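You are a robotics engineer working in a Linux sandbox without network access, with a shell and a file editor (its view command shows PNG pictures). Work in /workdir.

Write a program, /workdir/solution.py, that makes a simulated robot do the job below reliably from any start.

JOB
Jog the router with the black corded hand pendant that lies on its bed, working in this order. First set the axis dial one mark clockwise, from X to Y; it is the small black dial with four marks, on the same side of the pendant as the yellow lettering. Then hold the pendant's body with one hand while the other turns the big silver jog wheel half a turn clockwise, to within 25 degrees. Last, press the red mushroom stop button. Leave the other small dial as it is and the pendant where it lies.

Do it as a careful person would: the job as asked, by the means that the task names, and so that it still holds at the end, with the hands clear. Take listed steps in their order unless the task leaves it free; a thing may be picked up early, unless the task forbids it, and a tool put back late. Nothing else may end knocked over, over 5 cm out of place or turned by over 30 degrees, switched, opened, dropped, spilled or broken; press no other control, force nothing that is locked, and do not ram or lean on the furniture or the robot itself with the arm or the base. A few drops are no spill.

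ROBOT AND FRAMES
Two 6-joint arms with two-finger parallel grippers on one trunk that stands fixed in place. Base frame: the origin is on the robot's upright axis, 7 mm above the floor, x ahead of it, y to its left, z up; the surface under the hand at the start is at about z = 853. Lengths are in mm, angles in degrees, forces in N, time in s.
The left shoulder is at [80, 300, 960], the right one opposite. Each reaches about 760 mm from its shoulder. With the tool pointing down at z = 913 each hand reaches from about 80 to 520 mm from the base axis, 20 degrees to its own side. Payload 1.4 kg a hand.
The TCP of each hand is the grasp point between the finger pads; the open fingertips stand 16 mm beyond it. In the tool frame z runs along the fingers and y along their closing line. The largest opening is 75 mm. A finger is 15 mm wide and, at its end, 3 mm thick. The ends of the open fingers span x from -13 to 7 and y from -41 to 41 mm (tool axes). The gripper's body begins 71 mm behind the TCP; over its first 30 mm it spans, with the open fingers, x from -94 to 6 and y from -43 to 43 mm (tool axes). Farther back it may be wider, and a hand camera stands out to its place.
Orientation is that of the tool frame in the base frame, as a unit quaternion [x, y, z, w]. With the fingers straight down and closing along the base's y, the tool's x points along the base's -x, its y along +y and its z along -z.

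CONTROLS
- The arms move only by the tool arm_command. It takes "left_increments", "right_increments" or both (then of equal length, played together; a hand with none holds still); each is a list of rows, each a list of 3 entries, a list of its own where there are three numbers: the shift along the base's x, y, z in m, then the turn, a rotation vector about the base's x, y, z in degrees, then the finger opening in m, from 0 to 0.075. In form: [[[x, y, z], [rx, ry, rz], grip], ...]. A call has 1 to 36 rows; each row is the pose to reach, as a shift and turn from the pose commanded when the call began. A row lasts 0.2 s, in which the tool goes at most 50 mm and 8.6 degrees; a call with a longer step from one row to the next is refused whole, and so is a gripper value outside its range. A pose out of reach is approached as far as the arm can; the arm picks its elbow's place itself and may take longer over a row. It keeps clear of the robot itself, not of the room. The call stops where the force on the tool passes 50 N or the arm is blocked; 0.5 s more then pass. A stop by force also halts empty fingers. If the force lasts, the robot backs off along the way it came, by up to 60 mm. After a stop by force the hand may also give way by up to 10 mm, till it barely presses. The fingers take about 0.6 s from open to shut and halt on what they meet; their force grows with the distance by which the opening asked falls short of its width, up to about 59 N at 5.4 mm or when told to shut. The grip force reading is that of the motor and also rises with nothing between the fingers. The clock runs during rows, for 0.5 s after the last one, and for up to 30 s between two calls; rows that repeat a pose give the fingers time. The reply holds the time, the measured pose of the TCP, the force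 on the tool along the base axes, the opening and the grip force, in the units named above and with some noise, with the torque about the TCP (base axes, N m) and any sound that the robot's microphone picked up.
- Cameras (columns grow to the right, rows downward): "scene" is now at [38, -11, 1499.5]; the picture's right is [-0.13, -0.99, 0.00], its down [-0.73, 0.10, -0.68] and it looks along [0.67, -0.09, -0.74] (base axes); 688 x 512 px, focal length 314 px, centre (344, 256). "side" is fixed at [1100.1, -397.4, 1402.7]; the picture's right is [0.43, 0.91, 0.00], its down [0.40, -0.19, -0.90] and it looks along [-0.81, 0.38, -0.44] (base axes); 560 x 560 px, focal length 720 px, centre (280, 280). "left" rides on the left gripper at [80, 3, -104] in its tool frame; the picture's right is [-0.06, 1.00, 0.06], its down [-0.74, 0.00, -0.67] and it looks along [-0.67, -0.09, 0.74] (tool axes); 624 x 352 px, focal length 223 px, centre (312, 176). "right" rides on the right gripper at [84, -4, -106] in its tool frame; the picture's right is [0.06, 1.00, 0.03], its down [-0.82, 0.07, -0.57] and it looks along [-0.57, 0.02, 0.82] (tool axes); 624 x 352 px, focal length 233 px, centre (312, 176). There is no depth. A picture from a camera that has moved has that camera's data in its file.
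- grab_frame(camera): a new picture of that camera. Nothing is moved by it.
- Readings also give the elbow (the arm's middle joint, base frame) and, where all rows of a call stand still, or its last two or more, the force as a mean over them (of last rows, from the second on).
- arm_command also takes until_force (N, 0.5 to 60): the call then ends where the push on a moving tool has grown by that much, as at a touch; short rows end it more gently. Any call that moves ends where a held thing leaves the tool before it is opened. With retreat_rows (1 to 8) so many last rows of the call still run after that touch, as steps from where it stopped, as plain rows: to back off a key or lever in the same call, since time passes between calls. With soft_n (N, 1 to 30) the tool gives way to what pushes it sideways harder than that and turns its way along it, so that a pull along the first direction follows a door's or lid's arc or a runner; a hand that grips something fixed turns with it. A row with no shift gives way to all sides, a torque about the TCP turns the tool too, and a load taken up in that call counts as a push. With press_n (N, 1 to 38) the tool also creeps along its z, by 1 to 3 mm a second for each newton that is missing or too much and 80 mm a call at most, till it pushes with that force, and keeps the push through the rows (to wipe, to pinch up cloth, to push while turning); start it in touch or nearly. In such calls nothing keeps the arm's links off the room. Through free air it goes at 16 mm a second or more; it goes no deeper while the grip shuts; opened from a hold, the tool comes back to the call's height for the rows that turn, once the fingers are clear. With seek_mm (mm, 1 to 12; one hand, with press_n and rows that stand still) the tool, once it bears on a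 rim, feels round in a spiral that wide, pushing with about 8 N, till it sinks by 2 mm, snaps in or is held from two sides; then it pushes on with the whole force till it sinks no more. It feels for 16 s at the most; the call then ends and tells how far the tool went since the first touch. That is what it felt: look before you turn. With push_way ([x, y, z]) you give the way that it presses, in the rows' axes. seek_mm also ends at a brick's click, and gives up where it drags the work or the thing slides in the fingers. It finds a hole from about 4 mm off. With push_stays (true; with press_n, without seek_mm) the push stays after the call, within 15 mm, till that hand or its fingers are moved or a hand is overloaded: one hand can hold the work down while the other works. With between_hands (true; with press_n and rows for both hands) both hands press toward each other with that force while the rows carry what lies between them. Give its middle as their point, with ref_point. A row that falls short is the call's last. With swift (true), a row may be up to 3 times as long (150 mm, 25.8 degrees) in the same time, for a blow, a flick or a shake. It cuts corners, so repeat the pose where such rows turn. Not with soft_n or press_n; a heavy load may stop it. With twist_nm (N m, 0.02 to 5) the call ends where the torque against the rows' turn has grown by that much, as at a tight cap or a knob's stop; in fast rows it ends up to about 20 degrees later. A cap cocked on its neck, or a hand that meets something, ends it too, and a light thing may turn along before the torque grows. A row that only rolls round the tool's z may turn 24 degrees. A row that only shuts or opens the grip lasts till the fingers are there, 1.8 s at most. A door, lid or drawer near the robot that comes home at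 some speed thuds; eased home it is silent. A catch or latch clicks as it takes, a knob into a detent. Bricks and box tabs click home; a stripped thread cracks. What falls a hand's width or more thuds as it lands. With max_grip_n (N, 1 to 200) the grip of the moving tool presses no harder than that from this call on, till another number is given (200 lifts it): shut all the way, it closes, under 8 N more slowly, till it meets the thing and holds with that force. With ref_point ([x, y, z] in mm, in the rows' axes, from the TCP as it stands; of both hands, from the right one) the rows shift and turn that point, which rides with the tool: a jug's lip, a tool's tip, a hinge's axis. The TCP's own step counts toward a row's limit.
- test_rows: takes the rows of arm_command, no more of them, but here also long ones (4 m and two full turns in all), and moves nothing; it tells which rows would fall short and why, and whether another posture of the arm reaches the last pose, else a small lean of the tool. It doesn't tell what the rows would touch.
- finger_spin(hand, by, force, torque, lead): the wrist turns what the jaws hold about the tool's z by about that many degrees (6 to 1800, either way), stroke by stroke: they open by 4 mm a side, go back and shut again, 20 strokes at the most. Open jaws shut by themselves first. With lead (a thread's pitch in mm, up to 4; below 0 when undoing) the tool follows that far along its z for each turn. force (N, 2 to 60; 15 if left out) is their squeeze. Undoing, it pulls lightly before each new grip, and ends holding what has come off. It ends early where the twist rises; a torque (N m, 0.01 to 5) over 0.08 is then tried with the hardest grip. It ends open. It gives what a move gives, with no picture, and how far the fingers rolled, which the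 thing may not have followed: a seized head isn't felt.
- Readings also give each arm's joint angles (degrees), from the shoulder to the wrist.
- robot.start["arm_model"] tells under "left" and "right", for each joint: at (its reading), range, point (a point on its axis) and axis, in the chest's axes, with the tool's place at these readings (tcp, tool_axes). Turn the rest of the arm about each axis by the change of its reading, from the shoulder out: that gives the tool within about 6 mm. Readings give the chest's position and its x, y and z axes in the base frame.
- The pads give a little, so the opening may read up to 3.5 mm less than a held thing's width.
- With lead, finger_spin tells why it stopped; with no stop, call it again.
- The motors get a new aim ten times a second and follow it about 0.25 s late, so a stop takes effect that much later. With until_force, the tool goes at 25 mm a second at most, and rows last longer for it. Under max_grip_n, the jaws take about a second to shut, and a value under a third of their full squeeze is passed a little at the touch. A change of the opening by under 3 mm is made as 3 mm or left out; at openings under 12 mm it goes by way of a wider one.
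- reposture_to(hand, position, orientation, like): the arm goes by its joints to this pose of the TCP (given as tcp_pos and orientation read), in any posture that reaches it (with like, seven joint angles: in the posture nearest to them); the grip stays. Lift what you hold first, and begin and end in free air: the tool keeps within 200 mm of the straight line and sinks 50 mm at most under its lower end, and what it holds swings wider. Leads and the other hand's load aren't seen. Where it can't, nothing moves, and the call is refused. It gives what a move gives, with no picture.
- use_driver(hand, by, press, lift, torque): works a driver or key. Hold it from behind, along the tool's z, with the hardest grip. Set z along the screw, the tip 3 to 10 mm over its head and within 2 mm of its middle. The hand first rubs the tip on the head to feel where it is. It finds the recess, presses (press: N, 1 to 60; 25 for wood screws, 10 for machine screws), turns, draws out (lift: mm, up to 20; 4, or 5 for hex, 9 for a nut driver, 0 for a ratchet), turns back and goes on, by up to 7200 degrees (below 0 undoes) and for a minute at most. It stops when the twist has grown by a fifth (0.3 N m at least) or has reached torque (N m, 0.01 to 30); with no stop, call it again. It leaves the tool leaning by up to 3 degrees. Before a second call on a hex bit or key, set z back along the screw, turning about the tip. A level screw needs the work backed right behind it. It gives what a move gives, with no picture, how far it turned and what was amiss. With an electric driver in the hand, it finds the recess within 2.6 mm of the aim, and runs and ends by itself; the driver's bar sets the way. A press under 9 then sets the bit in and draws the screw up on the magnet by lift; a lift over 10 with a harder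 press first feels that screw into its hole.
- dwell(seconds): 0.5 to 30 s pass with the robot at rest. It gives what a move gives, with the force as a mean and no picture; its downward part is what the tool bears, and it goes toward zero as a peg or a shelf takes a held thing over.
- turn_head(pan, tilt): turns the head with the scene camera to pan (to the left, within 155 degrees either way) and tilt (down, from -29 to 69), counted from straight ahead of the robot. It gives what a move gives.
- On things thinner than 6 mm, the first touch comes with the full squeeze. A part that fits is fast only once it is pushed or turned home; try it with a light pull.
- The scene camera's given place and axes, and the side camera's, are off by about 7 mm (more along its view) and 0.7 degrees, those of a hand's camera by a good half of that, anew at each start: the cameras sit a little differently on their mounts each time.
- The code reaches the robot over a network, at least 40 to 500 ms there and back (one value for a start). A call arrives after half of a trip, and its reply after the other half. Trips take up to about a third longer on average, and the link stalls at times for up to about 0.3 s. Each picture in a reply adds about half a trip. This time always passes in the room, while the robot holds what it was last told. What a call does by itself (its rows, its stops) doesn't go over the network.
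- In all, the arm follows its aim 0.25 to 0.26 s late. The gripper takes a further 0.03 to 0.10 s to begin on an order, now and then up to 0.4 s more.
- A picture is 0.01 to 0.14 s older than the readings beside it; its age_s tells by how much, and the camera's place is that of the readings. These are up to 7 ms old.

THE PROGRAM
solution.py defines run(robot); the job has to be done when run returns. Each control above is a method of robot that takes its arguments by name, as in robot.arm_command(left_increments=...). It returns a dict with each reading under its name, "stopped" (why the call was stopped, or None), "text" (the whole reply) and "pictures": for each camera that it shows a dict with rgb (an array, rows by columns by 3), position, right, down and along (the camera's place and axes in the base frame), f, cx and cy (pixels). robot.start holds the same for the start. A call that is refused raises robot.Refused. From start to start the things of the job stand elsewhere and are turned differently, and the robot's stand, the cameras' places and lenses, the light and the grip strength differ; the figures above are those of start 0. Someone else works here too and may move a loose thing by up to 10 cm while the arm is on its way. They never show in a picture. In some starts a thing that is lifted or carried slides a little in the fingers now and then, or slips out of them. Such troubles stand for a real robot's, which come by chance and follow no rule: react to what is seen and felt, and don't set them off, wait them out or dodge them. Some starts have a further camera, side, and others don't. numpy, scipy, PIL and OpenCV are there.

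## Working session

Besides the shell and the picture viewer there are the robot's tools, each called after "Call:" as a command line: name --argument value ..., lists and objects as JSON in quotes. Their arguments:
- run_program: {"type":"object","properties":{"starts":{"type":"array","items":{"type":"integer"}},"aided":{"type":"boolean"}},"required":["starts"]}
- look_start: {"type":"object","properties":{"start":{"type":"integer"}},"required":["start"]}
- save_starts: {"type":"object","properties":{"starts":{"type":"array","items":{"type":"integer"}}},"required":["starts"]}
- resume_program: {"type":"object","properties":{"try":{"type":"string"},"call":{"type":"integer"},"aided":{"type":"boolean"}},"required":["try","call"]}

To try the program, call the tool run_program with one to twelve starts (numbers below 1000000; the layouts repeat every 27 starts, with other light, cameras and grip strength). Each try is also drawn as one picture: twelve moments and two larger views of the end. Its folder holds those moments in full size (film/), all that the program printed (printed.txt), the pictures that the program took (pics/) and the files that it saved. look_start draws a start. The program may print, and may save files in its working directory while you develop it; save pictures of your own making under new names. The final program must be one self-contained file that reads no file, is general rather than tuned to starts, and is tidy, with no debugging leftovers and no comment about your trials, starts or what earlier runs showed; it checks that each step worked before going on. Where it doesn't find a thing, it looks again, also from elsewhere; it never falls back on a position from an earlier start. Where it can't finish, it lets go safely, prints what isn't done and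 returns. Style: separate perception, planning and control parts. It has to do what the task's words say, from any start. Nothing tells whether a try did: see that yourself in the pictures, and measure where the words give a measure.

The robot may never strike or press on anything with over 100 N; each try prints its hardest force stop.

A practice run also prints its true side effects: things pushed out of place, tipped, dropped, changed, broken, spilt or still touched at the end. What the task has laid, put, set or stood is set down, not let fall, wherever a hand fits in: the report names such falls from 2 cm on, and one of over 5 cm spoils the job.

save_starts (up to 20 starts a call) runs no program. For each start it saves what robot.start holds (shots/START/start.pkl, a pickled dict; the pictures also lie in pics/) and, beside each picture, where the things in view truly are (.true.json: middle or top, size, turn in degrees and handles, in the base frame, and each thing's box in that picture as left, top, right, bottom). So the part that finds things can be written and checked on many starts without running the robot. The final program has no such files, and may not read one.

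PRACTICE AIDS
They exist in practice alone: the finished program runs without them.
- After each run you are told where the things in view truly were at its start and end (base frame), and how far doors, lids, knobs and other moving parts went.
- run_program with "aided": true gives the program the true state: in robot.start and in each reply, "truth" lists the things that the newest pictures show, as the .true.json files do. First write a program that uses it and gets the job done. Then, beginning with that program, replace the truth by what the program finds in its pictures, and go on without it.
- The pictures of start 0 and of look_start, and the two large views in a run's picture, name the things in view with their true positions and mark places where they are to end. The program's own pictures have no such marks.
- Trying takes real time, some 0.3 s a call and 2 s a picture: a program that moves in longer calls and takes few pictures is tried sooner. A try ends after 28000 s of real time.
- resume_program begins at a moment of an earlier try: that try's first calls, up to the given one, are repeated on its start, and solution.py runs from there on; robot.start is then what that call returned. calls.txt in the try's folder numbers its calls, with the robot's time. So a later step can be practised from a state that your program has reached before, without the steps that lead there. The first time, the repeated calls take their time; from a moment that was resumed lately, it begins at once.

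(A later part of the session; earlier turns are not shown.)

Call:
run_program --starts '[27018,27019,27020,27021,27022,27023,27024,27025,27026]' --aided false

```text
start 27018: the program ran to its end; ended at 246 s after 154 calls; force stops 0; side effects: none; picture: runs/024_start27018/film.png
truly, at the start (base frame, mm): axis selector dial middle [582.0, -110.0, 905.0], turned to -15.0 degrees (shut -45.0, open 45.0); jog pendant middle [576.0, -127.0, 875.0], turned -81.0 degrees; jog wheel middle [522.0, -136.0, 905.0], turned to 0.0 degrees (shut 0.0, open 360.0); emergency stop button middle [628.0, -120.0, 913.0], slid to 0.0 (shut 0.0, open 4.0); step selector dial middle [587.0, -142.0, 905.0], turned to 0.0 degrees (shut -35.0, open 35.0); pendant cord middle [589.0, 83.0, 807.0]
truly, at the end (base frame, mm): axis selector dial middle [580.0, -110.0, 905.0], turned to 15.0 degrees (shut -45.0, open 45.0); jog pendant middle [574.0, -128.0, 875.0], turned -82.0 degrees; jog wheel middle [519.0, -136.0, 905.0], turned to 177.6 degrees (shut 0.0, open 360.0); emergency stop button middle [626.0, -120.0, 909.0], slid to 4.5 (shut 0.0, open 4.0); step selector dial middle [585.0, -143.0, 905.0], turned to -0.0 degrees (shut -35.0, open 35.0); pendant cord middle [589.0, 84.0, 806.0]
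truly, parts that move: axis selector dial turns from -45 (shut) to 45 (open) degrees: -15 at the start, -15 to 15 on the way, 15 at the end; jog wheel turns from 0 (shut) to 360 (open) degrees: 0 at the start, 0 to 177.6 on the way, 177.6 at the end; emergency stop button slides from 0 (shut) to 4 (open) mm: 0 at the start, 0 to 4.5 on the way, 4.5 at the end; step selector dial turns from -35 (shut) to 35 (open) degrees: 0 at the start, 0 to 0 on the way, -0 at the end; wooden clamp knob turns from -180 (shut) to 1800 (open) degrees: -128 at the start, -128 to -128 on the way, -128 at the end; wooden clamp arm turns from 0 (shut) to 80 (open) degrees: 0 at the start, 0 to 0 on the way, 0 at the end; primary mouse button slides from 0 (shut) to 2 (open) mm: -0 at the start, -0 to -0 on the way, -0 at the end; spindle head slides from -70 (shut) to 75 (open) mm: -0 at the start, -0 to -0 on the way, -0 at the end
Done: axis dial at Y, wheel turned by 176 degrees, stop button pressed.

start 27019: the program ran to its end; ended at 344 s after 234 calls; force stops 0; side effects: none; picture: runs/024_start27019/film.png
truly, at the start (base frame, mm): axis selector dial middle [586.0, -55.0, 917.0], turned to -15.0 degrees (shut -45.0, open 45.0); jog pendant middle [597.0, -39.0, 887.0], turned 84.0 degrees; jog wheel middle [652.0, -45.0, 917.0], turned to -0.0 degrees (shut 0.0, open 360.0); emergency stop button middle [545.0, -33.0, 926.0], slid to 0.0 (shut 0.0, open 4.0); pendant cord middle [708.0, 172.0, 800.0]; step selector dial middle [590.0, -22.0, 917.0], turned to -0.0 degrees (shut -35.0, open 35.0); brass setting block middle [767.0, 175.0, 877.0], turned -91.0 degrees
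truly, at the end (base frame, mm): axis selector dial middle [585.0, -59.0, 917.0], turned to 15.0 degrees (shut -45.0, open 45.0); jog pendant middle [595.0, -44.0, 887.0], turned 83.0 degrees; jog wheel middle [651.0, -51.0, 917.0], turned to 189.9 degrees (shut 0.0, open 360.0); emergency stop button middle [543.0, -37.0, 921.0], slid to 4.5 (shut 0.0, open 4.0); step selector dial middle [589.0, -27.0, 917.0], turned to 0.0 degrees (shut -35.0, open 35.0); pendant cord middle [707.0, 171.0, 800.0]; brass setting block middle [767.0, 175.0, 877.0], turned -91.0 degrees
truly, parts that move: axis selector dial turns from -45 (shut) to 45 (open) degrees: -15 at the start, -15 to 15 on the way, 15 at the end; jog wheel turns from 0 (shut) to 360 (open) degrees: -0 at the start, -0 to 189.9 on the way, 189.9 at the end; emergency stop button slides from 0 (shut) to 4 (open) mm: 0 at the start, 0 to 4.5 on the way, 4.5 at the end; step selector dial turns from -35 (shut) to 35 (open) degrees: -0 at the start, -0 to -0 on the way, 0 at the end; wooden clamp knob turns from -180 (shut) to 1800 (open) degrees: -128 at the start, -128 to -127.8 on the way, -127.8 at the end; wooden clamp arm turns from 0 (shut) to 80 (open) degrees: 0 at the start, 0 to 0 on the way, 0 at the end; secondary mouse button slides from 0 (shut) to 2 (open) mm: -0 at the start, -0 to -0 on the way, -0 at the end; scroll wheel turns from 0 (shut) to 360 (open) degrees: 0 at the start, 0 to 0 on the way, 0 at the end
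Done: axis dial at Y, wheel turned by 184 degrees, stop button pressed.

start 27020: the program ran to its end; ended at 332 s after 200 calls; force stops 0; side effects: none; picture: runs/024_start27020/film.png
truly, at the start (base frame, mm): axis selector dial middle [546.0, -21.0, 901.0], turned to -15.0 degrees (shut -45.0, open 45.0); jog pendant middle [561.0, -11.0, 871.0], turned 62.0 degrees; jog wheel middle [610.0, -36.0, 901.0], turned to 0.0 degrees (shut 0.0, open 360.0); emergency stop button middle [515.0, 14.0, 909.0], slid to 0.0 (shut 0.0, open 4.0); pendant cord middle [653.0, 207.0, 810.0]; brass setting block middle [726.0, 295.0, 862.0], turned -83.0 degrees; step selector dial middle [561.0, 8.0, 901.0], turned to 0.0 degrees (shut -35.0, open 35.0); computer mouse middle [752.0, 86.0, 869.0], turned -4.0 degrees; wooden clamp knob middle [801.0, 145.0, 914.0], turned to -128.0 degrees (shut -180.0, open 1800.0); secondary mouse button middle [778.0, 71.0, 873.0], slid to -0.0 (shut 0.0, open 2.0)
truly, at the end (base frame, mm): axis selector dial middle [548.0, -19.0, 901.0], turned to 15.0 degrees (shut -45.0, open 45.0); jog pendant middle [563.0, -8.0, 871.0], turned 64.0 degrees; jog wheel middle [613.0, -32.0, 901.0], turned to 179.5 degrees (shut 0.0, open 360.0); emergency stop button middle [516.0, 15.0, 905.0], slid to 4.5 (shut 0.0, open 4.0); pendant cord middle [650.0, 211.0, 809.0]; step selector dial middle [563.0, 11.0, 901.0], turned to 0.0 degrees (shut -35.0, open 35.0); brass setting block middle [726.0, 295.0, 862.0], turned -83.0 degrees; computer mouse middle [752.0, 86.0, 869.0], turned -5.0 degrees; wooden clamp knob middle [801.0, 145.0, 914.0], turned to -128.0 degrees (shut -180.0, open 1800.0)
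truly, parts that move: axis selector dial turns from -45 (shut) to 45 (open) degrees: -15 at the start, -15.1 to 17.3 on the way, 15 at the end; jog wheel turns from 0 (shut) to 360 (open) degrees: 0 at the start, 0 to 181.2 on the way, 179.5 at the end; emergency stop button slides from 0 (shut) to 4 (open) mm: 0 at the start, 0 to 4.5 on the way, 4.5 at the end; step selector dial turns from -35 (shut) to 35 (open) degrees: 0 at the start, 0 to 0 on the way, 0 at the end; wooden clamp knob turns from -180 (shut) to 1800 (open) degrees: -128 at the start, -128 to -128 on the way, -128 at the end; secondary mouse button slides from 0 (shut) to 2 (open) mm: -0 at the start, -0 to -0 on the way, -0 at the end; wooden clamp arm turns from 0 (shut) to 80 (open) degrees: 0 at the start, 0 to 0 on the way, 0 at the end; spindle head slides from -70 (shut) to 75 (open) mm: -0 at the start, -0 to -0 on the way, -0 at the end
Done: axis dial at Y, wheel turned by 178 degrees, stop button pressed.

start 27021: the program ran to its end; ended at 352 s after 207 calls; force stops 0; side effects: none; picture: runs/024_start27021/film.png
truly, at the start (base frame, mm): axis selector dial middle [502.0, 58.0, 900.0], turned to -15.0 degrees (shut -45.0, open 45.0); jog pendant middle [515.0, 71.0, 870.0], turned 73.0 degrees; jog wheel middle [568.0, 55.0, 900.0], turned to 0.0 degrees (shut 0.0, open 360.0); emergency stop button middle [465.0, 86.0, 908.0], slid to 0.0 (shut 0.0, open 4.0); step selector dial middle [512.0, 89.0, 900.0], turned to -0.0 degrees (shut -35.0, open 35.0); pendant cord middle [656.0, 259.0, 789.0]; brass setting block middle [738.0, 278.0, 861.0], turned -86.0 degrees; wooden clamp knob middle [806.0, 124.0, 913.0], turned to -128.0 degrees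 (shut -180.0, open 1800.0)
truly, at the end (base frame, mm): axis selector dial middle [503.0, 57.0, 900.0], turned to 15.0 degrees (shut -45.0, open 45.0); jog pendant middle [516.0, 71.0, 870.0], turned 75.0 degrees; jog wheel middle [570.0, 57.0, 900.0], turned to 187.0 degrees (shut 0.0, open 360.0); emergency stop button middle [465.0, 85.0, 904.0], slid to 4.5 (shut 0.0, open 4.0); step selector dial middle [512.0, 89.0, 900.0], turned to -0.0 degrees (shut -35.0, open 35.0); pendant cord middle [656.0, 261.0, 788.0]; brass setting block middle [738.0, 278.0, 861.0], turned -86.0 degrees
truly, parts that move: axis selector dial turns from -45 (shut) to 45 (open) degrees: -15 at the start, -15 to 15 on the way, 15 at the end; jog wheel turns from 0 (shut) to 360 (open) degrees: 0 at the start, 0 to 187.9 on the way, 187 at the end; emergency stop button slides from 0 (shut) to 4 (open) mm: 0 at the start, 0 to 4.5 on the way, 4.5 at the end; step selector dial turns from -35 (shut) to 35 (open) degrees: -0 at the start, -0 to -0 on the way, -0 at the end; wooden clamp knob turns from -180 (shut) to 1800 (open) degrees: -128 at the start, -128 to -128 on the way, -128 at the end; wooden clamp arm turns from 0 (shut) to 80 (open) degrees: 0 at the start, 0 to 0 on the way, 0 at the end; secondary mouse button slides from 0 (shut) to 2 (open) mm: -0 at the start, -0 to -0 on the way, -0 at the end; spindle head slides from -70 (shut) to 75 (open) mm: -0 at the start, -0 to -0 on the way, -0 at the end
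Done: axis dial at Y, wheel turned by 178 degrees, stop button pressed.

start 27022: the program ran to its end; ended at 296 s after 172 calls; force stops 0; side effects: none; picture: runs/024_start27022/film.png
truly, at the start (base frame, mm): axis selector dial middle [673.0, -12.0, 912.0], turned to -15.0 degrees (shut -45.0, open 45.0); jog pendant middle [691.0, -17.0, 882.0], turned 11.0 degrees; jog wheel middle [701.0, -72.0, 912.0], turned to -0.0 degrees (shut 0.0, open 360.0); emergency stop button middle [682.0, 34.0, 921.0], slid to 0.0 (shut 0.0, open 4.0); pendant cord middle [674.0, 105.0, 839.0]; brass setting block middle [780.0, 191.0, 873.0], turned -90.0 degrees; step selector dial middle [706.0, -6.0, 912.0], turned to 0.0 degrees (shut -35.0, open 35.0)
truly, at the end (base frame, mm): axis selector dial middle [682.0, -12.0, 912.0], turned to 15.0 degrees (shut -45.0, open 45.0); jog pendant middle [701.0, -15.0, 882.0], turned 16.0 degrees; jog wheel middle [716.0, -69.0, 912.0], turned to 182.1 degrees (shut 0.0, open 360.0); emergency stop button middle [686.0, 35.0, 916.0], slid to 4.5 (shut 0.0, open 4.0); pendant cord middle [680.0, 107.0, 838.0]; brass setting block middle [780.0, 191.0, 873.0], turned -90.0 degrees; step selector dial middle [714.0, -3.0, 912.0], turned to -0.0 degrees (shut -35.0, open 35.0)
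truly, parts that move: axis selector dial turns from -45 (shut) to 45 (open) degrees: -15 at the start, -15.7 to 15 on the way, 15 at the end; jog wheel turns from 0 (shut) to 360 (open) degrees: -0 at the start, -0.1 to 182.2 on the way, 182.1 at the end; emergency stop button slides from 0 (shut) to 4 (open) mm: 0 at the start, 0 to 4.5 on the way, 4.5 at the end; step selector dial turns from -35 (shut) to 35 (open) degrees: 0 at the start, 0 to 0 on the way, -0 at the end; wooden clamp knob turns from -180 (shut) to 1800 (open) degrees: -128 at the start, -128 to -128 on the way, -128 at the end; wooden clamp arm turns from 0 (shut) to 80 (open) degrees: 0 at the start, 0 to 0 on the way, 0 at the end; secondary mouse button slides from 0 (shut) to 2 (open) mm: -0 at the start, -0 to -0 on the way, -0 at the end; scroll wheel turns from 0 (shut) to 360 (open) degrees: 0 at the start, 0 to 0 on the way, 0 at the end
Done: axis dial at Y, wheel turned by 178 degrees, stop button pressed.

start 27023: the program ran to its end; ended at 273 s after 137 calls; force stops 0; side effects: none; picture: runs/024_start27023/film.png
truly, at the start (base frame, mm): axis selector dial middle [591.0, 65.0, 910.0], turned to -15.0 degrees (shut -45.0, open 45.0); jog pendant middle [606.0, 54.0, 880.0], turned -7.0 degrees; jog wheel middle [600.0, 0.0, 910.0], turned to -0.0 degrees (shut 0.0, open 360.0); emergency stop button middle [613.0, 106.0, 918.0], slid to 0.0 (shut 0.0, open 4.0); pendant cord middle [614.0, 190.0, 821.0]; step selector dial middle [624.0, 61.0, 910.0], turned to 0.0 degrees (shut -35.0, open 35.0); brass setting block middle [784.0, 271.0, 871.0], turned -86.0 degrees
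truly, at the end (base frame, mm): axis selector dial middle [594.0, 64.0, 910.0], turned to 15.0 degrees (shut -45.0, open 45.0); jog pendant middle [609.0, 54.0, 880.0], turned -6.0 degrees; jog wheel middle [604.0, -2.0, 910.0], turned to 177.7 degrees (shut 0.0, open 360.0); emergency stop button middle [615.0, 106.0, 914.0], slid to 4.5 (shut 0.0, open 4.0); pendant cord middle [616.0, 189.0, 821.0]; step selector dial middle [627.0, 61.0, 910.0], turned to 0.0 degrees (shut -35.0, open 35.0); brass setting block middle [784.0, 271.0, 871.0], turned -86.0 degrees
truly, parts that move: axis selector dial turns from -45 (shut) to 45 (open) degrees: -15 at the start, -15 to 15 on the way, 15 at the end; jog wheel turns from 0 (shut) to 360 (open) degrees: -0 at the start, -0.1 to 177.7 on the way, 177.7 at the end; emergency stop button slides from 0 (shut) to 4 (open) mm: 0 at the start, 0 to 4.5 on the way, 4.5 at the end; step selector dial turns from -35 (shut) to 35 (open) degrees: 0 at the start, 0 to 0 on the way, 0 at the end; secondary mouse button slides from 0 (shut) to 2 (open) mm: -0 at the start, -0 to -0 on the way, -0 at the end; primary mouse button slides from 0 (shut) to 2 (open) mm: -0 at the start, -0 to -0 on the way, -0 at the end; wooden clamp knob turns from -180 (shut) to 1800 (open) degrees: -128 at the start, -128 to -128 on the way, -128 at the end; wooden clamp arm turns from 0 (shut) to 80 (open) degrees: 0 at the start, 0 to 0 on the way, 0 at the end
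Done: axis dial at Y, wheel turned by 174 degrees, stop button pressed.

start 27024: the program ran to its end; ended at 518 s after 327 calls; force stops 0; side effects: none; picture: runs/024_start27024/film.png
truly, at the start (base frame, mm): axis selector dial middle [667.0, 22.0, 909.0], turned to -15.0 degrees (shut -45.0, open 45.0); jog pendant middle [683.0, 30.0, 878.0], turned 56.0 degrees; jog wheel middle [728.0, -1.0, 908.0], turned to -0.0 degrees (shut 0.0, open 360.0); emergency stop button middle [640.0, 60.0, 917.0], slid to 0.0 (shut 0.0, open 4.0); pendant cord middle [742.0, 218.0, 809.0]; step selector dial middle [685.0, 49.0, 909.0], turned to -0.0 degrees (shut -35.0, open 35.0); brass setting block middle [809.0, 266.0, 869.0], turned -85.0 degrees
truly, at the end (base frame, mm): axis selector dial middle [665.0, 22.0, 909.0], turned to 14.8 degrees (shut -45.0, open 45.0); jog pendant middle [681.0, 31.0, 878.0], turned 56.0 degrees; jog wheel middle [727.0, -1.0, 908.0], turned to 182.9 degrees (shut 0.0, open 360.0); emergency stop button middle [638.0, 61.0, 913.0], slid to 4.5 (shut 0.0, open 4.0); step selector dial middle [684.0, 49.0, 909.0], turned to 0.0 degrees (shut -35.0, open 35.0); pendant cord middle [742.0, 218.0, 809.0]; brass setting block middle [809.0, 266.0, 869.0], turned -85.0 degrees
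truly, parts that move: axis selector dial turns from -45 (shut) to 45 (open) degrees: -15 at the start, -15.2 to 17.7 on the way, 14.8 at the end; jog wheel turns from 0 (shut) to 360 (open) degrees: -0 at the start, -0 to 182.9 on the way, 182.9 at the end; emergency stop button slides from 0 (shut) to 4 (open) mm: 0 at the start, 0 to 4.5 on the way, 4.5 at the end; step selector dial turns from -35 (shut) to 35 (open) degrees: -0 at the start, -0 to -0 on the way, 0 at the end; wooden clamp knob turns from -180 (shut) to 1800 (open) degrees: -128 at the start, -128 to -128 on the way, -128 at the end; wooden clamp arm turns from 0 (shut) to 80 (open) degrees: 0 at the start, 0 to 0 on the way, 0 at the end; secondary mouse button slides from 0 (shut) to 2 (open) mm: -0 at the start, -0 to -0 on the way, -0 at the end; spindle head slides from -70 (shut) to 75 (open) mm: -0 at the start, -0 to -0 on the way, -0 at the end
Done: axis dial at Y, wheel turned by 180 degrees, stop button pressed.

start 27025: the program ran to its end; ended at 321 s after 169 calls; force stops 0; side effects: none; picture: runs/024_start27025/film.png
truly, at the start (base frame, mm): axis selector dial middle [571.0, -20.0, 911.0], turned to -15.0 degrees (shut -45.0, open 45.0); jog pendant middle [572.0, -39.0, 881.0], turned -61.0 degrees; jog wheel middle [524.0, -65.0, 911.0], turned to -0.0 degrees (shut 0.0, open 360.0); emergency stop button middle [618.0, -13.0, 920.0], slid to 0.0 (shut 0.0, open 4.0); pendant cord middle [564.0, 123.0, 808.0]; step selector dial middle [587.0, -49.0, 911.0], turned to 0.0 degrees (shut -35.0, open 35.0); computer mouse middle [729.0, -115.0, 880.0], turned -41.0 degrees; secondary mouse button middle [741.0, -142.0, 884.0], slid to -0.0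 (shut 0.0, open 2.0); primary mouse button middle [758.0, -123.0, 884.0], slid to -0.0 (shut 0.0, open 2.0); brass setting block middle [765.0, 124.0, 873.0], turned -97.0 degrees
truly, at the end (base frame, mm): axis selector dial middle [584.0, -33.0, 911.0], turned to 15.0 degrees (shut -45.0, open 45.0); jog pendant middle [587.0, -51.0, 881.0], turned -53.0 degrees; jog wheel middle [542.0, -84.0, 911.0], turned to 180.2 degrees (shut 0.0, open 360.0); emergency stop button middle [630.0, -20.0, 916.0], slid to 4.5 (shut 0.0, open 4.0); pendant cord middle [570.0, 111.0, 810.0]; step selector dial middle [604.0, -59.0, 911.0], turned to 0.0 degrees (shut -35.0, open 35.0); secondary mouse button middle [741.0, -142.0, 884.0], slid to -0.0 (shut 0.0, open 2.0); computer mouse middle [729.0, -115.0, 880.0], turned -41.0 degrees; primary mouse button middle [758.0, -123.0, 884.0], slid to -0.0 (shut 0.0, open 2.0); brass setting block middle [765.0, 124.0, 873.0], turned -97.0 degrees
truly, parts that move: axis selector dial turns from -45 (shut) to 45 (open) degrees: -15 at the start, -15 to 16.1 on the way, 15 at the end; jog wheel turns from 0 (shut) to 360 (open) degrees: -0 at the start, -0 to 180.2 on the way, 180.2 at the end; emergency stop button slides from 0 (shut) to 4 (open) mm: 0 at the start, 0 to 4.5 on the way, 4.5 at the end; step selector dial turns from -35 (shut) to 35 (open) degrees: 0 at the start, 0 to 0 on the way, 0 at the end; secondary mouse button slides from 0 (shut) to 2 (open) mm: -0 at the start, -0 to -0 on the way, -0 at the end; primary mouse button slides from 0 (shut) to 2 (open) mm: -0 at the start, -0 to -0 on the way, -0 at the end; wooden clamp knob turns from -180 (shut) to 1800 (open) degrees: -128 at the start, -128 to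 -128 on the way, -128 at the end; wooden clamp arm turns from 0 (shut) to 80 (open) degrees: 0 at the start, 0 to 0 on the way, 0 at the end
Setback: the stop button does not stay down
Done: axis dial at Y, wheel turned by 180 degrees, stop button pressed.

start 27026: the program ran to its end; ended at 281 s after 172 calls; force stops 0; side effects: none; picture: runs/024_start27026/film.png
truly, at the start (base frame, mm): axis selector dial middle [617.0, 23.0, 916.0], turned to -15.0 degrees (shut -45.0, open 45.0); jog pendant middle [605.0, 37.0, 886.0], turned 159.0 degrees; jog wheel middle [624.0, 88.0, 916.0], turned to 0.0 degrees (shut 0.0, open 360.0); emergency stop button middle [586.0, -13.0, 924.0], slid to 0.0 (shut 0.0, open 4.0); pendant cord middle [649.0, 311.0, 729.0]; step selector dial middle [586.0, 34.0, 916.0], turned to 0.0 degrees (shut -35.0, open 35.0); brass setting block middle [714.0, 280.0, 876.0], turned -85.0 degrees
truly, at the end (base frame, mm): axis selector dial middle [617.0, 23.0, 916.0], turned to 15.0 degrees (shut -45.0, open 45.0); jog pendant middle [605.0, 37.0, 886.0], turned 159.0 degrees; jog wheel middle [625.0, 89.0, 916.0], turned to 179.8 degrees (shut 0.0, open 360.0); emergency stop button middle [586.0, -12.0, 920.0], slid to 4.5 (shut 0.0, open 4.0); step selector dial middle [587.0, 35.0, 916.0], turned to -0.0 degrees (shut -35.0, open 35.0); brass setting block middle [714.0, 280.0, 876.0], turned -85.0 degrees; pendant cord middle [649.0, 311.0, 729.0]
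truly, parts that move: axis selector dial turns from -45 (shut) to 45 (open) degrees: -15 at the start, -15 to 15 on the way, 15 at the end; jog wheel turns from 0 (shut) to 360 (open) degrees: 0 at the start, 0 to 179.8 on the way, 179.8 at the end; emergency stop button slides from 0 (shut) to 4 (open) mm: 0 at the start, 0 to 4.5 on the way, 4.5 at the end; step selector dial turns from -35 (shut) to 35 (open) degrees: 0 at the start, 0 to 0 on the way, -0 at the end; wooden clamp knob turns from -180 (shut) to 1800 (open) degrees: -128 at the start, -128 to -128 on the way, -128 at the end; wooden clamp arm turns from 0 (shut) to 80 (open) degrees: 0 at the start, 0 to 0 on the way, 0 at the end; secondary mouse button slides from 0 (shut) to 2 (open) mm: -0 at the start, -0 to -0 on the way, -0 at the end; scroll wheel turns from 0 (shut) to 360 (open) degrees: 0 at the start, 0 to 0 on the way, 0 at the end
Done: axis dial at Y, wheel turned by 188 degrees, stop button pressed.
```

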